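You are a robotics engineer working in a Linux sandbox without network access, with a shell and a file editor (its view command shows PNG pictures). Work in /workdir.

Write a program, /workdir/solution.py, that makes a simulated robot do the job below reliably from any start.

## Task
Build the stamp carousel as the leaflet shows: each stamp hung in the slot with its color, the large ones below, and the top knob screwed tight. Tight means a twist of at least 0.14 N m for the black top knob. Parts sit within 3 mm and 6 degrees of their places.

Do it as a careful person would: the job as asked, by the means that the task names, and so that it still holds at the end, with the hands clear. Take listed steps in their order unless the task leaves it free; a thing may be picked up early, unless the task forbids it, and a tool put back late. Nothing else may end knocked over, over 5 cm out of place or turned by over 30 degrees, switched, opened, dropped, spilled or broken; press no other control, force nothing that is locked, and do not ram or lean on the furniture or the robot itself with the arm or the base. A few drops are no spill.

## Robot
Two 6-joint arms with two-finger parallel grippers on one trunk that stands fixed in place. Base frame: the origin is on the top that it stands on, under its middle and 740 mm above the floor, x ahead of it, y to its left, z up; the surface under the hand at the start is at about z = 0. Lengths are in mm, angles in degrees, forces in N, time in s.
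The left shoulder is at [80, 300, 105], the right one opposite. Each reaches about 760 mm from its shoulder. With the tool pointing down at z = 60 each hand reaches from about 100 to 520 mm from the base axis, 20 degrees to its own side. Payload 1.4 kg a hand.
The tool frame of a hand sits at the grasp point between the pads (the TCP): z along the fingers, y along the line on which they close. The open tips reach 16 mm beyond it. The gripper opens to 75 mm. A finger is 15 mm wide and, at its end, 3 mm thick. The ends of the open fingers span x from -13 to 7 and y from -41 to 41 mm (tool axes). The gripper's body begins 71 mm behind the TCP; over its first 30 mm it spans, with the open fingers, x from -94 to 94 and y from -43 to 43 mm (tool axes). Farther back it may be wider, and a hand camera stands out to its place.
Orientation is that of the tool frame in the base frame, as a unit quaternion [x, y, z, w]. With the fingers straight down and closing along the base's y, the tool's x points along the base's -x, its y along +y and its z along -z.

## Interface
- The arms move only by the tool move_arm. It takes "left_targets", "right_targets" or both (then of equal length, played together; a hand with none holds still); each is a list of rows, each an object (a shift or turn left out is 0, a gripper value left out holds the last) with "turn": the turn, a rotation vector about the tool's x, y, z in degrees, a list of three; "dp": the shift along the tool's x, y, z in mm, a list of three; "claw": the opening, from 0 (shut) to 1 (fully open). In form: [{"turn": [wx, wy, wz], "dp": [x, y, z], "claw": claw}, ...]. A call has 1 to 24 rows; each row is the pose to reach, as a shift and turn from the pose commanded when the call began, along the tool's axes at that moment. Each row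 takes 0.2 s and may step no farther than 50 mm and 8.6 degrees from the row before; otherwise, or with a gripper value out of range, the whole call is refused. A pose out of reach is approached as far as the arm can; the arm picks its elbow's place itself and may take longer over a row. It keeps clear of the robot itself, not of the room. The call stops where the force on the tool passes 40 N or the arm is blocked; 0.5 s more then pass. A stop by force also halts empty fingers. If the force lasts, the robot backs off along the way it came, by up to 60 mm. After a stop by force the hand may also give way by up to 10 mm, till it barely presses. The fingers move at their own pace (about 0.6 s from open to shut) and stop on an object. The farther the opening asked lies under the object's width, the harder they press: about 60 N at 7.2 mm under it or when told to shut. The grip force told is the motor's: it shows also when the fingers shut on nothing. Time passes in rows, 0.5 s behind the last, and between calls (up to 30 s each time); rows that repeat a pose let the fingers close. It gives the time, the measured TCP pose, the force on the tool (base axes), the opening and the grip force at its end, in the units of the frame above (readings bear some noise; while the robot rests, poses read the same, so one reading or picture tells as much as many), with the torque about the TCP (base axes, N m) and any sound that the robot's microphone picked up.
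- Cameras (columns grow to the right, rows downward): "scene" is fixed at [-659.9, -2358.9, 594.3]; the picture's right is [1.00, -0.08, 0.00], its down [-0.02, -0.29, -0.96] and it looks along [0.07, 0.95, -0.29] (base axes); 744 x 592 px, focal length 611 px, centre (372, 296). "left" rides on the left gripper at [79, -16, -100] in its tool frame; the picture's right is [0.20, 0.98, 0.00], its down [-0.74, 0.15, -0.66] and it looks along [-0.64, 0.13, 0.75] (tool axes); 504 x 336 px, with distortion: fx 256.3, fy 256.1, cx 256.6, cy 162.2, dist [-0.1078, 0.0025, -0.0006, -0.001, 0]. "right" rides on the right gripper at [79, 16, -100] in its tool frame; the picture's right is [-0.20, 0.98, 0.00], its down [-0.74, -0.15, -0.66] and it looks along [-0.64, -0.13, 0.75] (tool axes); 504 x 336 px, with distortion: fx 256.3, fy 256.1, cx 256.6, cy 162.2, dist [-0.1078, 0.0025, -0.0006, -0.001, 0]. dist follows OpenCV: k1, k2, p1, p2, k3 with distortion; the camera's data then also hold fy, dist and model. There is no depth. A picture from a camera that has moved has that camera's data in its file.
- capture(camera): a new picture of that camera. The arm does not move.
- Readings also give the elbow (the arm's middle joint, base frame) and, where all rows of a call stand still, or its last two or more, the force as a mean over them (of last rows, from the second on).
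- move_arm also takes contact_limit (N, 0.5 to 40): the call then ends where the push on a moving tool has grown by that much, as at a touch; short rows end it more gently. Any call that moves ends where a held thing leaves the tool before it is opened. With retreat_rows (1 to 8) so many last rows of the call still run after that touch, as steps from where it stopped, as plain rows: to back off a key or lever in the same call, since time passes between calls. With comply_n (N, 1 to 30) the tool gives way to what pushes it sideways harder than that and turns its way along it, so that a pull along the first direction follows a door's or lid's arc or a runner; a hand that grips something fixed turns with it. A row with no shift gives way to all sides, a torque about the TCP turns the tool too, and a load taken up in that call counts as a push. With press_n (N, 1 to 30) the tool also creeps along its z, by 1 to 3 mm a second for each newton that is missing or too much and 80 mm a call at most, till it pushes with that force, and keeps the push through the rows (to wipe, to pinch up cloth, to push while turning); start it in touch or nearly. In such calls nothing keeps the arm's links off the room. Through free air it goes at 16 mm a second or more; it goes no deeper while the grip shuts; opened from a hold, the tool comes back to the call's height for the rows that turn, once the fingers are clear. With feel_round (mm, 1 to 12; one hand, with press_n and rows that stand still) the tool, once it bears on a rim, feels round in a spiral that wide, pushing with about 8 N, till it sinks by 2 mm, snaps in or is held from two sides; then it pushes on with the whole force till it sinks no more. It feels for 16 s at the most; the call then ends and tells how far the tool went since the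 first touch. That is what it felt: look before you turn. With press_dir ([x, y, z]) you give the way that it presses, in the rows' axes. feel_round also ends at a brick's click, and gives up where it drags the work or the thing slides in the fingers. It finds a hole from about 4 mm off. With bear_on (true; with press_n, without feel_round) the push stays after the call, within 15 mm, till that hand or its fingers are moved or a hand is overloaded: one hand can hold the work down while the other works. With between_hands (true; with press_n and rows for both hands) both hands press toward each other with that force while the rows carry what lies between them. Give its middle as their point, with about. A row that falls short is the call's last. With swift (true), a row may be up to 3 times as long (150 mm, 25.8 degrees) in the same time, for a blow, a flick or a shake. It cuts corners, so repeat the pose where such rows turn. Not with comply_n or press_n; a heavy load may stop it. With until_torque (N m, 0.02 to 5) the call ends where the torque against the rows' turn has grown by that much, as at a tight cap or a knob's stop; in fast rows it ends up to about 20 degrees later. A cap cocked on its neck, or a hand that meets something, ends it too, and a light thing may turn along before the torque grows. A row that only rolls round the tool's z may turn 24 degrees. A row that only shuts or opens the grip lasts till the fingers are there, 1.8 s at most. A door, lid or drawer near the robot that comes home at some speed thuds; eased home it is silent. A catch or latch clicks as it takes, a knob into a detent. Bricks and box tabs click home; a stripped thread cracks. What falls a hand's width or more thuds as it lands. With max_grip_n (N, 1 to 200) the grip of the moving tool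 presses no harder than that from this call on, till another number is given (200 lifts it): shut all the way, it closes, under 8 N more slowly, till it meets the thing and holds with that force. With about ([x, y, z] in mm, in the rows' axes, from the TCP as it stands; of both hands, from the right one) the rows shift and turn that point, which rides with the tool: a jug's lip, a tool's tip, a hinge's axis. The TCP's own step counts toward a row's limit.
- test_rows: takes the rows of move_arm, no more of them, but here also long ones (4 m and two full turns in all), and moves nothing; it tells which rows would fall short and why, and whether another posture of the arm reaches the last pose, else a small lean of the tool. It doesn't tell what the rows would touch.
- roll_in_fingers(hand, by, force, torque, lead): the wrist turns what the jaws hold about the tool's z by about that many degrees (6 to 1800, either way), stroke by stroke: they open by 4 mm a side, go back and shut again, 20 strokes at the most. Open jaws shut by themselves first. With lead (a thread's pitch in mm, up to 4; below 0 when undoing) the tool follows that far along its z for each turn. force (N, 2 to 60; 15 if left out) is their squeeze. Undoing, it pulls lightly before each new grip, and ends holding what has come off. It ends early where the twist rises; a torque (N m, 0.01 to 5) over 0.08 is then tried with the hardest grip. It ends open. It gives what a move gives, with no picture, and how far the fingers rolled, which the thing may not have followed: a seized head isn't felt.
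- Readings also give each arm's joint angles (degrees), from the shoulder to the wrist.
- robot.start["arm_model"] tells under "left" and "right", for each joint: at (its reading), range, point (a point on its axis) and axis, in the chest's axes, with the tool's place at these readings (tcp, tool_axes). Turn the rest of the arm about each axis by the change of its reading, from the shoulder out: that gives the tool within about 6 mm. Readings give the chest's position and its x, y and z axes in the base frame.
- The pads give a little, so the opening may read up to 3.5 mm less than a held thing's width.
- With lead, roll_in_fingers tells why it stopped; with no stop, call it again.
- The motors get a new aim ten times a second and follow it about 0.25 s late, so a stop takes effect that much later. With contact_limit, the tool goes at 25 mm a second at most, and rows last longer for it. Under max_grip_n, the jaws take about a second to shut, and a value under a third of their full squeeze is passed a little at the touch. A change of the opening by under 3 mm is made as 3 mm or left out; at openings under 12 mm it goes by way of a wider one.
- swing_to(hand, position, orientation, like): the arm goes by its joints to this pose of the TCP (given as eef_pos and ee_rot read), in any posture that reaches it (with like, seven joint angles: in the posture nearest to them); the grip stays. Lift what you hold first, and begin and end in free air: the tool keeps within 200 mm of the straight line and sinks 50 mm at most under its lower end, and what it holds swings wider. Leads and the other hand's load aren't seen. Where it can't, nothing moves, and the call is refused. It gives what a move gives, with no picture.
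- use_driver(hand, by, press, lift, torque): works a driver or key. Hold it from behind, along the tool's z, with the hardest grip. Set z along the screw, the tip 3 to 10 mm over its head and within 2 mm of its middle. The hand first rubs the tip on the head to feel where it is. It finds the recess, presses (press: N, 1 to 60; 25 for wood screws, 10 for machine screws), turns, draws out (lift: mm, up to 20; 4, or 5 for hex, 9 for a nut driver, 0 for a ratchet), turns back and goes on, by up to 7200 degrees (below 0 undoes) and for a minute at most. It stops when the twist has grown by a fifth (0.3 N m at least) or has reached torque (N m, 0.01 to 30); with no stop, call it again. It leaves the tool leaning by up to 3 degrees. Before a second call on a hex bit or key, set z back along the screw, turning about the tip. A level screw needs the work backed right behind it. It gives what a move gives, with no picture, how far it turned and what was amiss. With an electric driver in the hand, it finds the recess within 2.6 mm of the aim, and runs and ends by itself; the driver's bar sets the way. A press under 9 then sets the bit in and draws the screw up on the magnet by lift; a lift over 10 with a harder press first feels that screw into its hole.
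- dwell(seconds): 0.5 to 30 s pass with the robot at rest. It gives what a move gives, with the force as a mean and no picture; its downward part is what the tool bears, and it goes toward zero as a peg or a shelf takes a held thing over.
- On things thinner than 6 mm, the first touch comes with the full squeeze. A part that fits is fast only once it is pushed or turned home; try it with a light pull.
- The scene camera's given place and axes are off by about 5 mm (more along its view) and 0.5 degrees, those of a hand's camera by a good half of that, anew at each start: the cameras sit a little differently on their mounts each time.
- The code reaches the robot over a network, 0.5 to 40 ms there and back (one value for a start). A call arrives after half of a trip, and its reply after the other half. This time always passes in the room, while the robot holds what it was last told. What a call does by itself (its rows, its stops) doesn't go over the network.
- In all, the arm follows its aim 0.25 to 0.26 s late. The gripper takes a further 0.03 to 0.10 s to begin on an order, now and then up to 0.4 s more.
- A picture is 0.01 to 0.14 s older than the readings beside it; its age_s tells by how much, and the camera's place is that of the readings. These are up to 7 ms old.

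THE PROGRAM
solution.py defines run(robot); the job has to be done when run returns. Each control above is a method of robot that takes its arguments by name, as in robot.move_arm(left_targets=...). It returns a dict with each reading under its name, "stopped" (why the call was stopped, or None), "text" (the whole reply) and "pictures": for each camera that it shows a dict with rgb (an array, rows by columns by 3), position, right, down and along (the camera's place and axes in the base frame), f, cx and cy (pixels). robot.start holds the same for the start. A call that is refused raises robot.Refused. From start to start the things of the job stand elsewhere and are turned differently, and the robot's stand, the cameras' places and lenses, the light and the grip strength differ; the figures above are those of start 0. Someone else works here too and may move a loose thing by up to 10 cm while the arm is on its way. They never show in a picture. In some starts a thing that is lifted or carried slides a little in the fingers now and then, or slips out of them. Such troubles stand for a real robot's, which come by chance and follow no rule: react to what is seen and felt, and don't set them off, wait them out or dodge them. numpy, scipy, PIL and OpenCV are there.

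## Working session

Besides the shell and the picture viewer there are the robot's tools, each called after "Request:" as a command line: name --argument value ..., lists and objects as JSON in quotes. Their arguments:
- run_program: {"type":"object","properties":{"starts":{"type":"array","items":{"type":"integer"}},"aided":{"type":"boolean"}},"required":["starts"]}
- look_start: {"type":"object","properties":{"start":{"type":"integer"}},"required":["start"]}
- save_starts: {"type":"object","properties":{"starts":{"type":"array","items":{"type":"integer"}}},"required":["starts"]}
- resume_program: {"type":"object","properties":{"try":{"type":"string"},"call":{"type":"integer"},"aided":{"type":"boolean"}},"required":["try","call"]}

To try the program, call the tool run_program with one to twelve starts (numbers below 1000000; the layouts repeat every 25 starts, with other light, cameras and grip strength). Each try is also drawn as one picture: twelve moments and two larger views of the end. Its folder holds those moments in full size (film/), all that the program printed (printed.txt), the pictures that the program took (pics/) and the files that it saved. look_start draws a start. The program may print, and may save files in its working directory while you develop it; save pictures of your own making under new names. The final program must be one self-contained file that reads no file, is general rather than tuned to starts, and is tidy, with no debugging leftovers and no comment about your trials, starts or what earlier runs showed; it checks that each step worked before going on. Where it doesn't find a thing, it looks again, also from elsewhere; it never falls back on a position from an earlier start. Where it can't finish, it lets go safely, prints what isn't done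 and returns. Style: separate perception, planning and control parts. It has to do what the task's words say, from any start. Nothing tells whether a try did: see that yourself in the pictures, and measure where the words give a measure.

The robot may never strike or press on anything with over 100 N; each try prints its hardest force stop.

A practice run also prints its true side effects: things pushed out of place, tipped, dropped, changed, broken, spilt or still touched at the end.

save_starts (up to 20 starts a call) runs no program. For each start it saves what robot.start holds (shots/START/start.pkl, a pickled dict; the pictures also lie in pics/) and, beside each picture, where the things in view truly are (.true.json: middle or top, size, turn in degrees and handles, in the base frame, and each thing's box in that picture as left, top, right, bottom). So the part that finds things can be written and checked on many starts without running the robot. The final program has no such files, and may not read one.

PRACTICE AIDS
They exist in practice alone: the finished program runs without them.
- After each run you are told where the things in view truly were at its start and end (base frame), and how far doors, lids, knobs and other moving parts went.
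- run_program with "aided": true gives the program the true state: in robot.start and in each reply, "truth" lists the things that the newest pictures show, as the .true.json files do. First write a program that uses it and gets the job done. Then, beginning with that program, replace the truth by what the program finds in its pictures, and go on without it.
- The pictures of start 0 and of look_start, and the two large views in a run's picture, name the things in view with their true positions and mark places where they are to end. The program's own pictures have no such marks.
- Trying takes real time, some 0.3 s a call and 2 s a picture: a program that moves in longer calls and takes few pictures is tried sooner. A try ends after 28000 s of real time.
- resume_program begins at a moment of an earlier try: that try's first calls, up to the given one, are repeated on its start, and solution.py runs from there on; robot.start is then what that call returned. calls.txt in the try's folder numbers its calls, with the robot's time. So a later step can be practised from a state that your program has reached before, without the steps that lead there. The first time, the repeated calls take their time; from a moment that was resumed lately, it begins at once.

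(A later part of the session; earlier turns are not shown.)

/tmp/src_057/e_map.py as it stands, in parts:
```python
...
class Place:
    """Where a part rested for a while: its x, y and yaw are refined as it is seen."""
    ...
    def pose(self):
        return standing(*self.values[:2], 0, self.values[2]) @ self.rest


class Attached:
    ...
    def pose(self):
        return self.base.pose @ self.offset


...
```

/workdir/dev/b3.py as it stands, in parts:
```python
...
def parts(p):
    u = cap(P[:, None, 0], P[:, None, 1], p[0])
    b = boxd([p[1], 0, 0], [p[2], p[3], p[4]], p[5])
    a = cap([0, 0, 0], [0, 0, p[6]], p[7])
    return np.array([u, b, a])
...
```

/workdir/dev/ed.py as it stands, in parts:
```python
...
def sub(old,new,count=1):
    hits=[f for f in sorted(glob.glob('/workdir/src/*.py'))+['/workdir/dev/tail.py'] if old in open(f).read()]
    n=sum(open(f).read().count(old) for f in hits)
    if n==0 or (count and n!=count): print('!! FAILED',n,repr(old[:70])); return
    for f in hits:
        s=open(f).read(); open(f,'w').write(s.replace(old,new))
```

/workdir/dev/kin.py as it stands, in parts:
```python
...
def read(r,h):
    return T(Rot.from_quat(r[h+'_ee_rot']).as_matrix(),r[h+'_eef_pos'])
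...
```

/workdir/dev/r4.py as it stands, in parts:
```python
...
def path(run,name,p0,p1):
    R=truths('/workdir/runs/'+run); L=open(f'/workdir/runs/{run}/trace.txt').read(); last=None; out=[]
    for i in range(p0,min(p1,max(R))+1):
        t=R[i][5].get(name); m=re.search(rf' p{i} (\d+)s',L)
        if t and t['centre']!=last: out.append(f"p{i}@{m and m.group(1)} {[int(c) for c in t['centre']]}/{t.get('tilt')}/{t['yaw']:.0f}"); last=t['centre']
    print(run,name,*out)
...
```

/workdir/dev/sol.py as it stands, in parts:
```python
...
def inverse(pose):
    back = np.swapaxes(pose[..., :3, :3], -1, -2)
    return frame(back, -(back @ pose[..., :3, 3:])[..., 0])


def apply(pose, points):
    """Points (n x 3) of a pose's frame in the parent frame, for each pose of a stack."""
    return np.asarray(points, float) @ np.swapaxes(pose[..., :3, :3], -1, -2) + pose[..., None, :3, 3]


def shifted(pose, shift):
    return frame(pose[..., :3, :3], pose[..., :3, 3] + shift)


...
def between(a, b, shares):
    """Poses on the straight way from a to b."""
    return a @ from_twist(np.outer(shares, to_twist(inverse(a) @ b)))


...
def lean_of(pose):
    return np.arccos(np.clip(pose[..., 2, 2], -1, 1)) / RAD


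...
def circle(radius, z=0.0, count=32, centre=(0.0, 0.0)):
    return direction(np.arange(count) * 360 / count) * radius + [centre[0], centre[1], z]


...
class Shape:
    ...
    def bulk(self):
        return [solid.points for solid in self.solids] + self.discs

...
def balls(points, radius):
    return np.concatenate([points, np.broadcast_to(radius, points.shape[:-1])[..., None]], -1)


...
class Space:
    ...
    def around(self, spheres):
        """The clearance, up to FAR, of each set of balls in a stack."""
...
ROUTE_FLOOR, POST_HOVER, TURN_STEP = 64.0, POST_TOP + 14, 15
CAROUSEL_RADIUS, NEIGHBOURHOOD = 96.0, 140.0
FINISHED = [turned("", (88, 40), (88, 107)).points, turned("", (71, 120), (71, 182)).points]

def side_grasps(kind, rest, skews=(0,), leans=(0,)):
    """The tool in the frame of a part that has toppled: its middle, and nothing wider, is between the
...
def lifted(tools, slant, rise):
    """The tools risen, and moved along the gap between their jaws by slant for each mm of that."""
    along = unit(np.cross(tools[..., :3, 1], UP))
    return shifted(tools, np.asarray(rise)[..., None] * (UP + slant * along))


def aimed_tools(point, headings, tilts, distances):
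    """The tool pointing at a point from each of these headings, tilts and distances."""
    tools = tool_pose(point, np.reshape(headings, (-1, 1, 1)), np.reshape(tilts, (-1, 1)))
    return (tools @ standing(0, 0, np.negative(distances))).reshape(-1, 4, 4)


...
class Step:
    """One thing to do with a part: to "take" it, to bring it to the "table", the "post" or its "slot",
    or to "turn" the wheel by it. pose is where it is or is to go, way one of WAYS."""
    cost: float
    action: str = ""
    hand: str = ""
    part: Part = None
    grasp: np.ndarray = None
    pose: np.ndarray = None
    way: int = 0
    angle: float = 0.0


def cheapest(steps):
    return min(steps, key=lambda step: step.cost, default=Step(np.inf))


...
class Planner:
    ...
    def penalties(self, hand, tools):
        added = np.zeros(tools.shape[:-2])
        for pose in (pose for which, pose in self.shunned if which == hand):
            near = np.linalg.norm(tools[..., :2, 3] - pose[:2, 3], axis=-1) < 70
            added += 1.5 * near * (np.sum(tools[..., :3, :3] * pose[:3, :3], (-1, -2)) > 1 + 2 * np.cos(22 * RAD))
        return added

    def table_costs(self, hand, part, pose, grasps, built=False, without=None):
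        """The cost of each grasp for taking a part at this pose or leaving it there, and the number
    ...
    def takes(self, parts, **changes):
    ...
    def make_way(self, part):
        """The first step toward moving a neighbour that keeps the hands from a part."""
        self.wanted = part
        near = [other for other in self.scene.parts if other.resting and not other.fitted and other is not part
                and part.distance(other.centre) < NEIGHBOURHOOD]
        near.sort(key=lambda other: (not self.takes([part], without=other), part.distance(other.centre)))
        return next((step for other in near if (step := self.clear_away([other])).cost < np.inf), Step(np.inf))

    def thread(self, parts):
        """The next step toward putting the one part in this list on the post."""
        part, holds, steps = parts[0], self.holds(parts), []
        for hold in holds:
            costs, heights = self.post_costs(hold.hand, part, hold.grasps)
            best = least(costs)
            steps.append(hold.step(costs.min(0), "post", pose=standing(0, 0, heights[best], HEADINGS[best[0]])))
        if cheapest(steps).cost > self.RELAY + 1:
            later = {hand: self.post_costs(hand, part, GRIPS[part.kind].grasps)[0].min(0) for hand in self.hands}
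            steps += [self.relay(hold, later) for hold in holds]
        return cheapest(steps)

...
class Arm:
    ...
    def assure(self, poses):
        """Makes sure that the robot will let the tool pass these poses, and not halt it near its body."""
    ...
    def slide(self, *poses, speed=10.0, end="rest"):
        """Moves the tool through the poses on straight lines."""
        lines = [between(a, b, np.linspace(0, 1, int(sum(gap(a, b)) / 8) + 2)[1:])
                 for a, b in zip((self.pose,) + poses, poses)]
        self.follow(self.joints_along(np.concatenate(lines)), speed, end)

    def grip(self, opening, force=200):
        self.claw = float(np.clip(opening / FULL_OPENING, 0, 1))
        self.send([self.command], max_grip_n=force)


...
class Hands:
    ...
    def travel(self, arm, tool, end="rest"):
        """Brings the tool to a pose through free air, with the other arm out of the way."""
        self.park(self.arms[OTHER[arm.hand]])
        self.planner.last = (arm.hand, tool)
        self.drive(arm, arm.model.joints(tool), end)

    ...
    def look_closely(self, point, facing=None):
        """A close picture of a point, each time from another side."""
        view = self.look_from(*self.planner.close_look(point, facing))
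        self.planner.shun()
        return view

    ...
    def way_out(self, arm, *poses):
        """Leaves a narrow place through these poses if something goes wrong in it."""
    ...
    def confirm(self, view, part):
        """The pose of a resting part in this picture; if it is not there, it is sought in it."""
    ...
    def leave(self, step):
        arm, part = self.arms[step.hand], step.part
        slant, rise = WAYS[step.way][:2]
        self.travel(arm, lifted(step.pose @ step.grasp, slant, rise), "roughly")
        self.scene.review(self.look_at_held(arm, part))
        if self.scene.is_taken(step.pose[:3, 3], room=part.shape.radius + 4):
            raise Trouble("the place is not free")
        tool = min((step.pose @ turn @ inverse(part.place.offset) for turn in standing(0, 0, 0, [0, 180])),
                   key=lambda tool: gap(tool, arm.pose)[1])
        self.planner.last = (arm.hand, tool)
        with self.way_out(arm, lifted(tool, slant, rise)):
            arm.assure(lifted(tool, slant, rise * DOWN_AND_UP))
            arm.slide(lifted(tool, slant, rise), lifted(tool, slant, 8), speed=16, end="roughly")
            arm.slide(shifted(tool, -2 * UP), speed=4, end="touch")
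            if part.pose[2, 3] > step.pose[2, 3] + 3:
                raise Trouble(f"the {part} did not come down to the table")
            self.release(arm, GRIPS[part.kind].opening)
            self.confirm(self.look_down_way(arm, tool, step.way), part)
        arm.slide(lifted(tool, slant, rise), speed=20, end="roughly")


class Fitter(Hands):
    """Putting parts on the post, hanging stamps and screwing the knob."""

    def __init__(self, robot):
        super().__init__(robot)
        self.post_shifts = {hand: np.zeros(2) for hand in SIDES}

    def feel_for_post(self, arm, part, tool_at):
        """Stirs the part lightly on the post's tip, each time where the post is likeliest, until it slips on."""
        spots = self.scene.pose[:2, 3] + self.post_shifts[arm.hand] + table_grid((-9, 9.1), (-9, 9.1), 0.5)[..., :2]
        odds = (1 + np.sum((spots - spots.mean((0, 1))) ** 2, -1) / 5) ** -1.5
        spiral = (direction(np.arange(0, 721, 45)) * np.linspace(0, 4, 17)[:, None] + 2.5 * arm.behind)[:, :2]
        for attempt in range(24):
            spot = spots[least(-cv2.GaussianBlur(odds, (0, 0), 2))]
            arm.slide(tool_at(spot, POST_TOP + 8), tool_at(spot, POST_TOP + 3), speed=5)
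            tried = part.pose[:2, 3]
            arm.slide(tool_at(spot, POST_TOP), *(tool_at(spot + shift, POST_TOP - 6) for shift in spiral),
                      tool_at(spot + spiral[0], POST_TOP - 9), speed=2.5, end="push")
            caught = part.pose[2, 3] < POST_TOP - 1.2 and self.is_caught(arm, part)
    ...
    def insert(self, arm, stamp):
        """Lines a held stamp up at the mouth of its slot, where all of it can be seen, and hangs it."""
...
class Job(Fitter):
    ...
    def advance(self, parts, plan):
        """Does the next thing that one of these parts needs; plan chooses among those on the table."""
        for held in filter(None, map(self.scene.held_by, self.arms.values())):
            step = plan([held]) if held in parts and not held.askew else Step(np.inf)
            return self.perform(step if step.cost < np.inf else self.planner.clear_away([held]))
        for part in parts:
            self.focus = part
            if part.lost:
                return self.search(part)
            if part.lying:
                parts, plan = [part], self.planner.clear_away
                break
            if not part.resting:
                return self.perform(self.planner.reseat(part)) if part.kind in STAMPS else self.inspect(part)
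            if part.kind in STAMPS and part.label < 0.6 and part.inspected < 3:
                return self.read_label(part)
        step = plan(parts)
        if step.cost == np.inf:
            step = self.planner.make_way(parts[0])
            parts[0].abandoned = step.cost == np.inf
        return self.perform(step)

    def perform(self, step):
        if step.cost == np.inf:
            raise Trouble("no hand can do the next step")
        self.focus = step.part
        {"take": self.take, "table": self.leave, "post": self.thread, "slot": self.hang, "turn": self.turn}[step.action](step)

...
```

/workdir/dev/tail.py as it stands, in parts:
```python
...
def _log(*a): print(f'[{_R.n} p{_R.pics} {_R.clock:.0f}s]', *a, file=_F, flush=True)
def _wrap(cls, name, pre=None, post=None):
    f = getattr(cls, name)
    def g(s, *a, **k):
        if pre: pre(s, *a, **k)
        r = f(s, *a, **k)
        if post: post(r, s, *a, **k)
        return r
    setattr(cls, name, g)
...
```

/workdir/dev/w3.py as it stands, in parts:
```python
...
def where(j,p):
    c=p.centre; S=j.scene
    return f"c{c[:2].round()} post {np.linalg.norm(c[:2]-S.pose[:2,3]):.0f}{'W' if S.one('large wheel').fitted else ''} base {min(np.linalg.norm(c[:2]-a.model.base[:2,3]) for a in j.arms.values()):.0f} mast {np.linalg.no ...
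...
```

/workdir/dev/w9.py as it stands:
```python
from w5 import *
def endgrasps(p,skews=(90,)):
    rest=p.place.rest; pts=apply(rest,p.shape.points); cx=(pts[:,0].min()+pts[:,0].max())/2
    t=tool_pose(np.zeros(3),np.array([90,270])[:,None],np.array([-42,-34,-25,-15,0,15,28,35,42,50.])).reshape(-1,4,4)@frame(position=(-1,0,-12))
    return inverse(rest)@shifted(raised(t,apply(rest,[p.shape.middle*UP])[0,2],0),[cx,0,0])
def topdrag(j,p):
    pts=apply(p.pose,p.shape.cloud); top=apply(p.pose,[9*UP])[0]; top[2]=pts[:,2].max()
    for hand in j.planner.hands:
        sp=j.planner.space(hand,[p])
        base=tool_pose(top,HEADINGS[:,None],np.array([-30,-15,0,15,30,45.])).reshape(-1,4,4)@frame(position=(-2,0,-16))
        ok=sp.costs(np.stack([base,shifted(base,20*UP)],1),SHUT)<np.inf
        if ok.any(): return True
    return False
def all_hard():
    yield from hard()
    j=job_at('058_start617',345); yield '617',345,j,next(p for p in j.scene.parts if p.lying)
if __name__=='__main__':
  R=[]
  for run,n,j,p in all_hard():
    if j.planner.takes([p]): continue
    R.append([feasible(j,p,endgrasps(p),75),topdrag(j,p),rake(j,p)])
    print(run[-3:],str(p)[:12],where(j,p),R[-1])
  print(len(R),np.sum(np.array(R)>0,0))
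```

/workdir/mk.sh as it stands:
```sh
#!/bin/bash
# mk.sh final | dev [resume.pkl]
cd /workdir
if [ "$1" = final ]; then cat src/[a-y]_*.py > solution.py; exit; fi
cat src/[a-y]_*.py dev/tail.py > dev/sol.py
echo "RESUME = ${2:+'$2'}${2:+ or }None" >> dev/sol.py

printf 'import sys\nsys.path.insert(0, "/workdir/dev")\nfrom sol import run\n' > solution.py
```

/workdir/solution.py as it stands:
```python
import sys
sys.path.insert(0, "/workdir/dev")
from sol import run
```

```bash
cd /workdir/dev; cat > /tmp/e1.py <<'EOF'
import sys; sys.path.insert(0,'/workdir/dev')
from ed import sub
sub('''    def thread(self, parts):
        """The next step toward putting the one part''','''    def drag(self, part):
        """The best way to draw a toppled part to where there is more room, with the shut fingers on top of it."""
        points, steps = apply(part.pose, part.shape.cloud), []
        top = apply(part.pose, [(BLOCK_TOP / 2 if part.kind in STAMPS else part.shape.middle) * UP])[0]
        top[2] = apply(part.pose, part.shape.bulk[0 if part.kind in STAMPS else -1])[:, 2].max()
        tools = aimed_tools(top, HEADINGS, TILTS, [FINGER[-1, 0]])
        for hand, shift in itertools.product(self.hands, circle(DRAG_LENGTH, count=12)):
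            space = self.space(hand, [part])
            rooms = space.around(balls(points + np.linspace(0, 1, 5)[:, None, None] * shift, 0))
            if rooms.min() > min(rooms[0], 8) - 1 and points[:, 0].min() + shift[0] > 0:
                way = np.outer([0, 0, 0.5, 1, 1], shift) + np.outer([DRAG_HOVER, 0, 0, 0, 2 * DRAG_HOVER], UP)
                costs = space.costs(shifted(tools[:, None], way), SHUT) + self.penalties(hand, tools)
                grasps = side_grasps(part.kind, part.place.rest) @ np.eye(4)
                onward = min(self.table_costs(taker, part, shifted(part.pose, shift), grasps)[0].min() for taker in self.hands)
                steps.append(Step(costs.min() + min(onward, 12) - rooms[-1] / 10, "drag", hand, part,
                                  inverse(part.pose) @ tools[costs.argmin()], shifted(part.pose, shift)))
        return cheapest(steps)

    def thread(self, parts):
        """The next step toward putting the one part''')
sub("grasps = side_grasps(part.kind, part.place.rest) @ np.eye(4)","grasps = side_grasps(part.kind, part.place.rest)")
sub('''CAROUSEL_RADIUS, NEIGHBOURHOOD = 96.0, 140.0
''','''CAROUSEL_RADIUS, NEIGHBOURHOOD, DRAG_LENGTH, DRAG_HOVER = 96.0, 140.0, 65.0, 12.0
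''')
sub('''    """One thing to do with a part: to "take" it, to bring it to the "table", the "post" or its "slot",
    or to "turn" the wheel by it. pose is where it is or is to go, way one of WAYS."""''','''    """One thing to do with a part: to "take" or "drag" it, to bring it to the "table", the "post" or its
    "slot", or to "turn" the wheel by it. pose is where it is or is to go, way one of WAYS."""''')
sub('''        arm.slide(lifted(tool, slant, rise), speed=20, end="roughly")


class Fitter''','''        arm.slide(lifted(tool, slant, rise), speed=20, end="roughly")

    def drag(self, step):
        """Draws a toppled part along the table with the shut fingers pressed on it, and looks where it is then."""
        arm, part = self.arms[step.hand], step.part
        start, end = part.pose @ step.grasp, step.pose @ step.grasp
        above = shifted(end, 2 * DRAG_HOVER * UP)
        arm.grip(SHUT)
        self.travel(arm, above)
        self.planner.last = (arm.hand, start)
        arm.assure(np.concatenate([between(a, b, np.linspace(0, 1, 6)) for a, b in ((above, start), (start, end))]))
        with self.way_out(arm, above):
            arm.slide(shifted(end, DRAG_HOVER * UP), shifted(start, DRAG_HOVER * UP))
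            arm.slide(shifted(start, -5 * UP), speed=4, end="push")
            arm.slide(shifted(end, -5 * UP), speed=5, end="touch")
        arm.slide(above, end="roughly")
        part.place = Place(step.pose, part.place.rest)
        self.confirm(self.look_closely(part.centre), part)


class Fitter''')
sub('''            step = self.planner.make_way(parts[0])
            parts[0].abandoned''','''            step = self.planner.make_way(parts[0])
        if step.cost == np.inf and parts[0].lying:
            step = self.planner.drag(parts[0])
        parts[0].abandoned''')
sub('''        {"take": self.take, "table": self.leave, "post": self.thread, "slot": self.hang, "turn": self.turn}[step.action](step)''','''        {"take": self.take, "drag": self.drag, "table": self.leave, "post": self.thread, "slot": self.hang,
         "turn": self.turn}[step.action](step)''')
EOF
python3 /tmp/e1.py; grep -n "class Place" -A22 ../src/e_map.py; cat > w10.py <<'EOF'
from w9 import *
for run,n,j,p in all_hard():
    if j.planner.takes([p]): continue
    t0=time.time(); st=j.planner.drag(p)
    if st.cost<np.inf:
        t=p.pose@st.grasp; print(run[-3:],str(p)[:12],where(j,p),st.hand,f'{st.cost:.1f}',(st.pose-p.pose)[:2,3].round(),t[:3,2].round(1),f'{time.time()-t0:.1f}s')
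    else: print(run[-3:],str(p)[:12],where(j,p),'-')
EOF
timeout 570 python3 w10.py
```

```text
7:class Place:
8-    """Where a part rested for a while: its x, y and yaw are refined as it is seen."""
9-
10-    def __init__(self, pose, rest=np.eye(4)):
11-        level = pose @ inverse(rest)
12-        self.values, self.rest = np.r_[level[:2, 3], yaw_of(level)], rest
13-
14-    @property
15-    def pose(self):
16-        return standing(*self.values[:2], 0, self.values[2]) @ self.rest
17-
18-
19-class Attached:
20-    """Where a part is that rides on something else with a pose: a hand, the post or a wheel."""
21-
22-    def __init__(self, base, offset):
23-        self.base, self.offset = base, offset
24-
25-    @property
26-    def pose(self):
27-        return self.base.pose @ self.offset
28-
29-
424 small green  c[225. 351.] post 103W base 168 mast 417 leaf 312 left -2.2 [-32.  56.] [ 0.5 -0.5 -0.7] 1.3s
412 small yellow c[ 81. 182.] post 244W base 123 mast 200 leaf 451 left -2.5 [ 32. -56.] [-0.1  0.5 -0.9] 0.7s
411 small red st c[ 115. -279.] post 247W base 55 mast 302 leaf 429 right -2.5 [ 56. -32.] [-0.4  0.3 -0.9] 0.7s
423 large green  c[249. -47.] post 93W base 311 mast 253 leaf 296 right -2.5 [-33. -56.] [ 0.4 -0.3 -0.9] 0.9s
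409 large pink s c[112. 405.] post 343W base 119 mast 420 leaf 428 left -2.8 [ 0. 65.] [-0.1 -0.2 -1. ] 0.6s
427 small yellow c[ 411. -224.] post 101W base 355 mast 468 leaf 131 right 9.0 [-32. -56.] [ 0.  0. -1.] 1.2s
422 large orange c[ 55. 432.] post 349W base 131 mast 435 leaf 497 left -2.7 [33. 56.] [ 0.2 -0.2 -1. ] 0.4s
410 small blue s c[279.  56.] post 94W base 336 mast 284 leaf 265 right -3.0 [-56. -33.] [ 0.4  0.6 -0.7] 1.6s
409 large pink s c[114. 375.] post 319W base 95 mast 391 leaf 427 left -2.3 [ 0. 65.] [-0.1 -0.2 -1. ] 0.6s
420 small green  c[424.  65.] post 105W base 438 mast 428 leaf 109 -
412 large red st c[264. 239.] post 112W base 213 mast 357 leaf 268 -
417 small orange c[ 415. -118.] post 101W base 403 mast 432 leaf 129 right -1.8 [  0. -65.] [-0.1  0.2 -1. ] 1.3s
413 small red st c[328. -48.] post 83W base 367 mast 332 leaf 222 right -2.9 [ 32. -56.] [ 0.6  0.4 -0.7] 1.6s
411 large pink s c[  68. -180.] post 267W base 119 mast 192 leaf 476 right -2.9 [56. 32.] [-0.1 -0.2 -1. ] 0.7s
418 large teal s c[ 89. 180.] post 280W base 123 mast 201 leaf 451 left -2.7 [ 33. -56.] [ 0. -0. -1.] 0.5s
422 large orange c[ 25. 420.] post 368W base 121 mast 420 leaf 527 left -2.6 [ 0. 65.] [-0.  -0.3 -1. ] 0.3s
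414 small blue s c[455.  35.] post 124W base 479 mast 456 leaf 86 right 9.1 [-32. -56.] [ 0.2  0.4 -0.9] 0.5s
411 small yellow c[ 290. -254.] post 100W base 231 mast 386 leaf 254 right -2.1 [  0. -65.] [ 0.   0.7 -0.7] 1.2s
416 small black  c[245.  20.] post 86W base 334 mast 246 leaf 293 left -0.3 [-33. -56.] [ 0.6  0.4 -0.7] 1.4s
419 small blue s c[434. -76.] post 82W base 437 mast 441 leaf 130 right 9.5 [  0. -65.] [-0.1  0.5 -0.9] 1.3s
409 small yellow c[479. 132.] post 149W base 457 mast 497 leaf 61 right 9.0 [-32. -56.] [ 0.5  0.6 -0.7] 0.6s
417 small orange c[ 475. -104.] post 148W base 463 mast 486 leaf 70 right 9.4 [-33. -56.] [-0.2  0.5 -0.9] 0.9s
428 large yellow c[309.  41.] post 96W base 368 mast 312 leaf 242 right -3.0 [  0. -65.] [ 0.5  0.4 -0.8] 1.0s
415 large orange c[447. 125.] post 114W base 431 mast 464 leaf 96 left -2.1 [32. 56.] [ 0.2 -0.  -1. ] 0.5s
429 large orange c[116. 277.] post 487W base 63 mast 301 leaf 421 left -2.9 [ 56. -33.] [-0.3  0.  -1. ] 0.6s
617 large red st c[105. 385.] post 499W base 94 mast 399 leaf 439 left -2.6 [32. 56.] [-0.6  0.4 -0.7] 0.8s
```

```bash
cd /workdir; cat >> dev/tail.py <<'EOF'
_wrap(Job, 'drag', lambda s, st: _log('  drag from', st.part.pose[:3, 3], 'lean', lean_of(st.part.pose), 'by', (st.pose - st.part.pose)[:2, 3], 'axis', st.part.pose[:2, 2], 'tool z', (st.part.pose @ st.grasp)[:3, 2]))
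EOF
python3 - <<'EOF'
s=open('/workdir/dev/tail.py').read()
l=s.splitlines(True); last=l.pop(); i=next(i for i,x in enumerate(l) if x.startswith("if _os.path.exists('/workdir/dev/EXP')")); l.insert(i,last); open('/workdir/dev/tail.py','w').write(''.join(l))
EOF
echo 70 > dev/UNTIL; touch dev/VERBOSE; ./mk.sh dev 058_start617/345
```

```text
(no output)
```

Request:
resume_program --try "058_start617" --call 345 --aided true

```text
start 617: the program ran to its end; ended at 873 s after 73 calls; force stops 0; side effects: none; picture: runs/059_start617/film.png
truly, at the start (base frame, mm): long wooden sleeve middle [456.0, -45.0, 33.0], turned 65.0 degrees; large stamp wheel middle [384.0, 153.0, 15.0], turned -90.0 degrees; large red stamp middle [156.0, 363.0, 32.0], turned 96.0 degrees; large blue stamp middle [242.0, 276.0, 32.0], turned 24.0 degrees; large yellow stamp middle [455.0, 356.0, 32.0], turned -108.0 degrees; large purple stamp middle [189.0, 204.0, 32.0], turned 103.0 degrees; large green stamp middle [420.0, 32.0, 32.0], turned -174.0 degrees; large pink stamp middle [137.0, 9.0, 32.0], turned -162.0 degrees; large teal stamp middle [362.0, -203.0, 32.0], turned -150.0 degrees; large orange stamp middle [120.0, -62.0, 32.0], turned 81.0 degrees; short wooden sleeve middle [492.0, 4.0, 23.0], turned 19.0 degrees; small stamp wheel middle [424.0, -313.0, 15.0], turned 180.0 degrees; small black stamp middle [226.0, -366.0, 29.0], turned -178.0 degrees; small orange stamp middle [428.0, -146.0, 29.0], turned -29.0 degrees; small green stamp middle [154.0, -247.0, 29.0], turned -16.0 degrees; small red stamp middle [396.0, -422.0, 29.0], turned 154.0 degrees
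truly, at the end (base frame, mm): long wooden sleeve middle [335.0, -59.0, 51.0], turned 30.0 degrees; large stamp wheel middle [334.0, -60.0, 98.0], turned 0.0 degrees; large red stamp middle [125.0, 378.0, 11.0], turned 71.0 degrees; large blue stamp middle [383.0, -11.0, 75.0], turned 136.0 degrees; large yellow stamp middle [333.0, 11.0, 75.0], turned -179.0 degrees; large purple stamp middle [285.0, -12.0, 75.0], turned -134.0 degrees; large green stamp middle [420.0, 32.0, 32.0], turned -174.0 degrees; large pink stamp middle [286.0, -110.0, 75.0], turned -45.0 degrees; large teal stamp middle [334.0, -130.0, 75.0], turned 0.0 degrees; large orange stamp middle [385.0, -109.0, 75.0], turned 45.0 degrees; short wooden sleeve middle [492.0, 4.0, 23.0], turned 19.0 degrees; small stamp wheel middle [424.0, -313.0, 15.0], turned 180.0 degrees; small black stamp middle [226.0, -366.0, 29.0], turned -178.0 degrees; small orange stamp middle [428.0, -146.0, 29.0], turned -29.0 degrees; small green stamp middle [154.0, -247.0, 29.0], turned -16.0 degrees; small red stamp middle [396.0, -422.0, 29.0], turned 154.0 degrees
Trying again: the large green stamp faces another way.
Trying again: the large green stamp faces another way.
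calls 418 pics 15 clock 872 real 82 cpu 6
```

```bash
cd /workdir; ./mk.sh dev 058_start617/338; grep -B2 -A6 "faces another" runs/059_start617/trace.txt | grep -v "reply\|slide" | cut -c1-170
```

```text
[414 p14 867s]   seen sup 0.68 n 172 x10 [-0.  -0.1  1.4  0.   0.   1. ] label 1.4
[414 p14 867s]   TROUBLE the large green stamp faces another way
[414 p14 867s] TAKE left large green stamp cost 1.4 tilt 33 way 0 ang 0.0 [419.3  33.8   0. ]
[418 p15 872s]   seen sup 0.66 n 168 x10 [-0.  -0.   0.4  0.   0.   0.6] label 0.0
[418 p15 872s]   TROUBLE the large green stamp faces another way
```

Request:
resume_program --try "058_start617" --call 338 --aided true

```text
start 617: the program ran to its end; ended at 894 s after 79 calls; force stops 0; side effects: none; picture: runs/060_start617/film.png
truly, at the start (base frame, mm): long wooden sleeve middle [456.0, -45.0, 33.0], turned 65.0 degrees; large stamp wheel middle [384.0, 153.0, 15.0], turned -90.0 degrees; large red stamp middle [156.0, 363.0, 32.0], turned 96.0 degrees; large blue stamp middle [242.0, 276.0, 32.0], turned 24.0 degrees; large yellow stamp middle [455.0, 356.0, 32.0], turned -108.0 degrees; large purple stamp middle [189.0, 204.0, 32.0], turned 103.0 degrees; large green stamp middle [420.0, 32.0, 32.0], turned -174.0 degrees; large pink stamp middle [137.0, 9.0, 32.0], turned -162.0 degrees; large teal stamp middle [362.0, -203.0, 32.0], turned -150.0 degrees; large orange stamp middle [120.0, -62.0, 32.0], turned 81.0 degrees; short wooden sleeve middle [492.0, 4.0, 23.0], turned 19.0 degrees; small stamp wheel middle [424.0, -313.0, 15.0], turned 180.0 degrees; small black stamp middle [226.0, -366.0, 29.0], turned -178.0 degrees; small orange stamp middle [428.0, -146.0, 29.0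], turned -29.0 degrees; small green stamp middle [154.0, -247.0, 29.0], turned -16.0 degrees; small red stamp middle [396.0, -422.0, 29.0], turned 154.0 degrees
truly, at the end (base frame, mm): long wooden sleeve middle [335.0, -60.0, 51.0], turned 34.0 degrees; large stamp wheel middle [336.0, -60.0, 98.0], turned 88.0 degrees; large red stamp middle [128.0, 385.0, 11.0], turned 73.0 degrees; large blue stamp middle [288.0, -10.0, 75.0], turned -136.0 degrees; large yellow stamp middle [455.0, 356.0, 32.0], turned -108.0 degrees; large purple stamp middle [285.0, -108.0, 75.0], turned -46.0 degrees; large green stamp middle [420.0, 32.0, 32.0], turned -174.0 degrees; large pink stamp middle [384.0, -110.0, 75.0], turned 43.0 degrees; large teal stamp middle [405.0, -63.0, 75.0], turned 88.0 degrees; large orange stamp middle [386.0, -12.0, 75.0], turned 133.0 degrees; short wooden sleeve middle [492.0, 4.0, 23.0], turned 19.0 degrees; small stamp wheel middle [424.0, -313.0, 15.0], turned 180.0 degrees; small black stamp middle [226.0, -366.0, 29.0], turned -178.0 degrees; small orange stamp middle [428.0, -146.0, 29.0], turned -29.0 degrees; small green stamp middle [154.0, -247.0, 29.0], turned -16.0 degrees; small red stamp middle [396.0, -422.0, 29.0], turned 154.0 degrees
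Trying again: the large red stamp is not where it was.
Trying again: the hand would come too near the robot's body.
Trying again: the hand would come too near the robot's body.
Trying again: row 1 (row 1: the arm would meet the robot's body; short by 4.0 mm and 1.0 degrees).
Trying again: the hand would come too near the robot's body.
Trying again: the hand would come too near the robot's body.
calls 417 pics 16 clock 894 real 118 cpu 55
```

```bash
cd /workdir; sed -n 1,62p runs/060_start617/trace.txt | grep -v "reply {'left_wrist_force': \[[^]]*\], 'left_finger_force': [0-9.]*}$XX" | cut -c1-210
```

```text
[338 p0 0s] SEARCH large red stamp
[339 p0 710s]        reply {'left_wrist_force': [-1.5, 0.2, -4.6], 'left_mean force': [-1.72, -0.17, -4.34], 'left_finger_force': 0.1, 'right_mean force': [0.61, -0.48, 0.8]}
[345 p3 716s]   refind large red stamp (220, 0.7) True [-2.5  1.7] 154 label 0.0 lean 88 89
[345 p3 716s] DRAG left large red stamp cost -2.6 tilt -133 way 0 ang 0.0 [186.1 424.1  10.1]
[345 p3 716s]   drag from [153.6 367.8  10.1] lean 88.5 by [32.5 56.3] axis [-0.9  0.3] tool z [-0.6  0.4 -0.7]
[346 p3 723s]        reply {'left_wrist_force': [3.2, 0.2, 5.0], 'left_mean force': [3.38, -0.06, 4.62], 'left_finger_force': 0.1, 'right_mean force': [0.52, -0.18, 0.53]}
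[350 p3 737s]      slide rest miss [-0.8 -0.6 -0.6] part None strain [ 0.4  0.4 -0.4  0.2 -0.1  0.2]
[351 p3 739s]      slide push miss [-0.4 -0.4  7.8] part None strain [ 0.9  2.   1.6 -2.5 -0.9  1. ]
[352 p3 744s]      slide touch miss [-0.4 -1.7  0.4] part None strain [ 0.5  0.4 -0.3 -0.  -0.6 -0.5]
[353 p3 745s]      slide roughly miss [ 1.4 -0.1 -0.7] part None strain [ 1.3 -0.7 -1.1  1.4 -1.1 -1.3]
[353 p3 745s]   close look [137.3 441.2  11.5]
[355 p4 749s]   seen sup 0.03 n 118 x1 False label 0.0
[355 p4 749s]   refind large red stamp (125, 0.66) False [0. 0.] 0 label 0.0 lean 88 89
[355 p4 749s]   TROUBLE the large red stamp is not where it was
[355 p4 749s] SEARCH large red stamp
[363 p7 771s]   refind large red stamp (220, 0.7) True [-29.2 -46.4] 4 label 0.0 lean 88 89
[363 p7 771s] TAKE left large red stamp cost 20.3 tilt -84 way 0 ang 0.0 [156.8 377.6  10.1]
[364 p7 786s]        reply {'left_wrist_force': [1.4, 1.2, 3.1], 'left_mean force': [1.76, 0.81, 3.02], 'left_finger_force': 0.0, 'right_mean force': [0.33, -0.14, 0.36]}
[366 p7 792s]      slide rest miss [0.1 0.4 0.9] part None strain [ 0.5 -0.3  0.2 -0.2  0.2 -0. ]
[367 p8 792s]   seen sup 0.80 n 133 x1 [ 1.9 -0.3  1.3  0.  -2.7 -0.1] label 0.0
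[369 p8 793s]      slide roughly miss [ 0.6 -0.3  0.2] part None strain [-0.6 -1.1  1.1  0.  -0.7  1.5]
[369 p8 793s]   TROUBLE the hand would come too near the robot's body
[369 p8 793s] TAKE left large red stamp cost 21.8 tilt -84 way 0 ang 0.0 [156.9 377.6  10.1]
[370 p8 801s]        reply {'left_wrist_force': [0.6, 3.3, 2.3], 'left_mean force': [0.97, 3.18, 2.11], 'left_finger_force': 0.0, 'right_mean force': [0.13, -0.21, 0.31]}
[372 p8 804s]      slide rest miss [ 0.   0.2 -0.3] part None strain [ 0.5  0.4 -0.1  0.1  0.2 -0.1]
[373 p9 804s]   seen sup 0.73 n 135 x1 [ 1.7  0.   0.9  0.  -2.2 -0.1] label 0.0
[375 p9 805s]      slide roughly miss [ 0.9  0.8 -0.5] part None strain [-0.9  1.2 -0.7  1.3 -0.8  1.3]
[375 p9 805s]   TROUBLE the hand would come too near the robot's body
[375 p9 805s] TAKE left large red stamp cost 24.0 tilt -99 way 2 ang 0.0 [156.6 377.3  10.1]
[376 p9 813s]        reply {'left_wrist_force': [-1.3, -1.7, -2.2], 'left_mean force': [-1.88, -1.91, -2.22], 'left_finger_force': 0.1, 'right_mean force': [0.6, -0.22, 0.14]}
[378 p9 817s]      slide rest miss [ 1.8  0.5 -0.2] part None strain [ 0.2 -0.1  0.2  0.2 -0.2  0.1]
[379 p10 817s]   seen sup 0.66 n 155 x1 [-0.3  1.6  1.   0.   0.3  0. ] label 0.0
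[381 p10 821s]      slide rest miss [ 1.9  0.8 -0. ] part None strain [ 0.4  0.4  0.   0.3 -0.1  0.3]
[382 p10 822s]        reply {'left_wrist_force': [0.4, -1.5, -0.5], 'left_finger_force': 0.3, 'left hand out of reach, approached as far as the arm can': "row 1 (row 1: the arm would meet the robot's body; shor
[382 p10 822s]    SHORT left hand out of reach, approached as far as the arm can row 1 (row 1: the arm would meet the robot's body; short by 4.0 mm and 1.0 degrees)
[384 p10 825s]      slide roughly miss [ 3.2  1.2 -0.3] part None strain [-0.2  0.5 -0.6  1.3  1.  -0.7]
[384 p10 825s]   TROUBLE row 1 (row 1: the arm would meet the robot's body; short by 4.0 mm and 1.0 degrees)
```

```bash
cd /workdir; ls; ls dev; wc -l src/*; diff -r src /tmp/src_057 | head -300
```

```text
dev
mk.sh
pics
runs
shots
solution.py
src
start0
DROP.off
DROP.off2
EXP.oblique
UNTIL
V5.pkl
VERBOSE
__pycache__
an7.py
an7b.py
an7c.py
b1.py
b2.py
b3.py
b4.py
b5.py
body.pkl
body.py
body2.pkl
body3.py
c1.py
c2.py
c3.py
c4.py
c5.py
c6.py
c7.py
c8.py
c9.py
cal6.pkl
cal6b.pkl
cam.py
drops.py
drv.py
e3.py
e4.py
e5.py
ed.py
errfit.py
ex.py
f1.py
f2.py
fing.pkl
fing.py
fing2.py
g1.py
g2.py
g3.py
g4.py
gn.py
h1.py
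h10.py
h11.py
h2.py
h3.py
h4.py
h5.py
h6.py
h7.py
h8.py
h9.py
hard.pkl
k1.py
k2.py
kin.py
lib.py
meas.py
mont.py
n1.py
n2.py
p1.py
p2.py
p3.py
pv.py
q1.py
r1.py
r2.py
r3.py
r4.py
r5.py
r6.py
r7.py
r8.py
r9.py
rec.py
s1.py
slips.py
sol.py
t1.py
t10.py
t11.py
t12.py
t13.py
t14.py
t15.py
t16.py
t17.py
t18.py
t19.py
t2.py
t20.py
t21.py
t22.py
t23.py
t3.py
t4.py
t5.py
t6.py
t7.py
t8.py
t9.py
tail.py
taps.py
tr.sh
v1.py
w1.py
w10.py
w2.py
w3.py
w4.py
w5.py
w6.py
w7.py
w8.py
w9.py
wheelfit.py
x1.py
y1.py
y2.py
y3.py
z1.py
z2.py
z3.py
z4.py
z5.py
   115 src/a_geometry.py
   148 src/b_arm.py
   171 src/c_parts.py
   207 src/d_view.py
    87 src/e_map.py
   175 src/f_find.py
   342 src/f_scene.py
   195 src/g_space.py
   498 src/h_plan.py
   183 src/k_control.py
   421 src/l_skills.py
   216 src/m_job.py
  2758 total
diff -r src/h_plan.py /tmp/src_057/h_plan.py
64c64
< CAROUSEL_RADIUS, NEIGHBOURHOOD, DRAG_LENGTH, DRAG_HOVER = 96.0, 140.0, 65.0, 12.0
---
> CAROUSEL_RADIUS, NEIGHBOURHOOD = 96.0, 140.0
110,111c110,111
<     """One thing to do with a part: to "take" or "drag" it, to bring it to the "table", the "post" or its
<     "slot", or to "turn" the wheel by it. pose is where it is or is to go, way one of WAYS."""
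---
>     """One thing to do with a part: to "take" it, to bring it to the "table", the "post" or its "slot",
>     or to "turn" the wheel by it. pose is where it is or is to go, way one of WAYS."""
344,361d343
< 
<     def drag(self, part):
<         """The best way to draw a toppled part to where there is more room, with the shut fingers on top of it."""
<         points, steps = apply(part.pose, part.shape.cloud), []
<         top = apply(part.pose, [(BLOCK_TOP / 2 if part.kind in STAMPS else part.shape.middle) * UP])[0]
<         top[2] = apply(part.pose, part.shape.bulk[0 if part.kind in STAMPS else -1])[:, 2].max()
<         tools = aimed_tools(top, HEADINGS, TILTS, [FINGER[-1, 0]])
<         for hand, shift in itertools.product(self.hands, circle(DRAG_LENGTH, count=12)):
<             space = self.space(hand, [part])
<             rooms = space.around(balls(points + np.linspace(0, 1, 5)[:, None, None] * shift, 0))
<             if rooms.min() > min(rooms[0], 8) - 1 and points[:, 0].min() + shift[0] > 0:
<                 way = np.outer([0, 0, 0.5, 1, 1], shift) + np.outer([DRAG_HOVER, 0, 0, 0, 2 * DRAG_HOVER], UP)
<                 costs = space.costs(shifted(tools[:, None], way), SHUT) + self.penalties(hand, tools)
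<                 grasps = side_grasps(part.kind, part.place.rest)
<                 onward = min(self.table_costs(taker, part, shifted(part.pose, shift), grasps)[0].min() for taker in self.hands)
<                 steps.append(Step(costs.min() + min(onward, 12) - rooms[-1] / 10, "drag", hand, part,
<                                   inverse(part.pose) @ tools[costs.argmin()], shifted(part.pose, shift)))
<         return cheapest(steps)
diff -r src/l_skills.py /tmp/src_057/l_skills.py
167,183d166
<     def drag(self, step):
<         """Draws a toppled part along the table with the shut fingers pressed on it, and looks where it is then."""
<         arm, part = self.arms[step.hand], step.part
<         start, end = part.pose @ step.grasp, step.pose @ step.grasp
<         above = shifted(end, 2 * DRAG_HOVER * UP)
<         arm.grip(SHUT)
<         self.travel(arm, above)
<         self.planner.last = (arm.hand, start)
<         arm.assure(np.concatenate([between(a, b, np.linspace(0, 1, 6)) for a, b in ((above, start), (start, end))]))
<         with self.way_out(arm, above):
<             arm.slide(shifted(end, DRAG_HOVER * UP), shifted(start, DRAG_HOVER * UP))
<             arm.slide(shifted(start, -5 * UP), speed=4, end="push")
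<             arm.slide(shifted(end, -5 * UP), speed=5, end="touch")
<         arm.slide(above, end="roughly")
<         part.place = Place(step.pose, part.place.rest)
<         self.confirm(self.look_closely(part.centre), part)
< 
diff -r src/m_job.py /tmp/src_057/m_job.py
133,135c133
<         if step.cost == np.inf and parts[0].lying:
<             step = self.planner.drag(parts[0])
<         parts[0].abandoned = step.cost == np.inf
---
>             parts[0].abandoned = step.cost == np.inf
142,143c140
<         {"take": self.take, "drag": self.drag, "table": self.leave, "post": self.thread, "slot": self.hang,
<          "turn": self.turn}[step.action](step)
---
>         {"take": self.take, "table": self.leave, "post": self.thread, "slot": self.hang, "turn": self.turn}[step.action](step)
```

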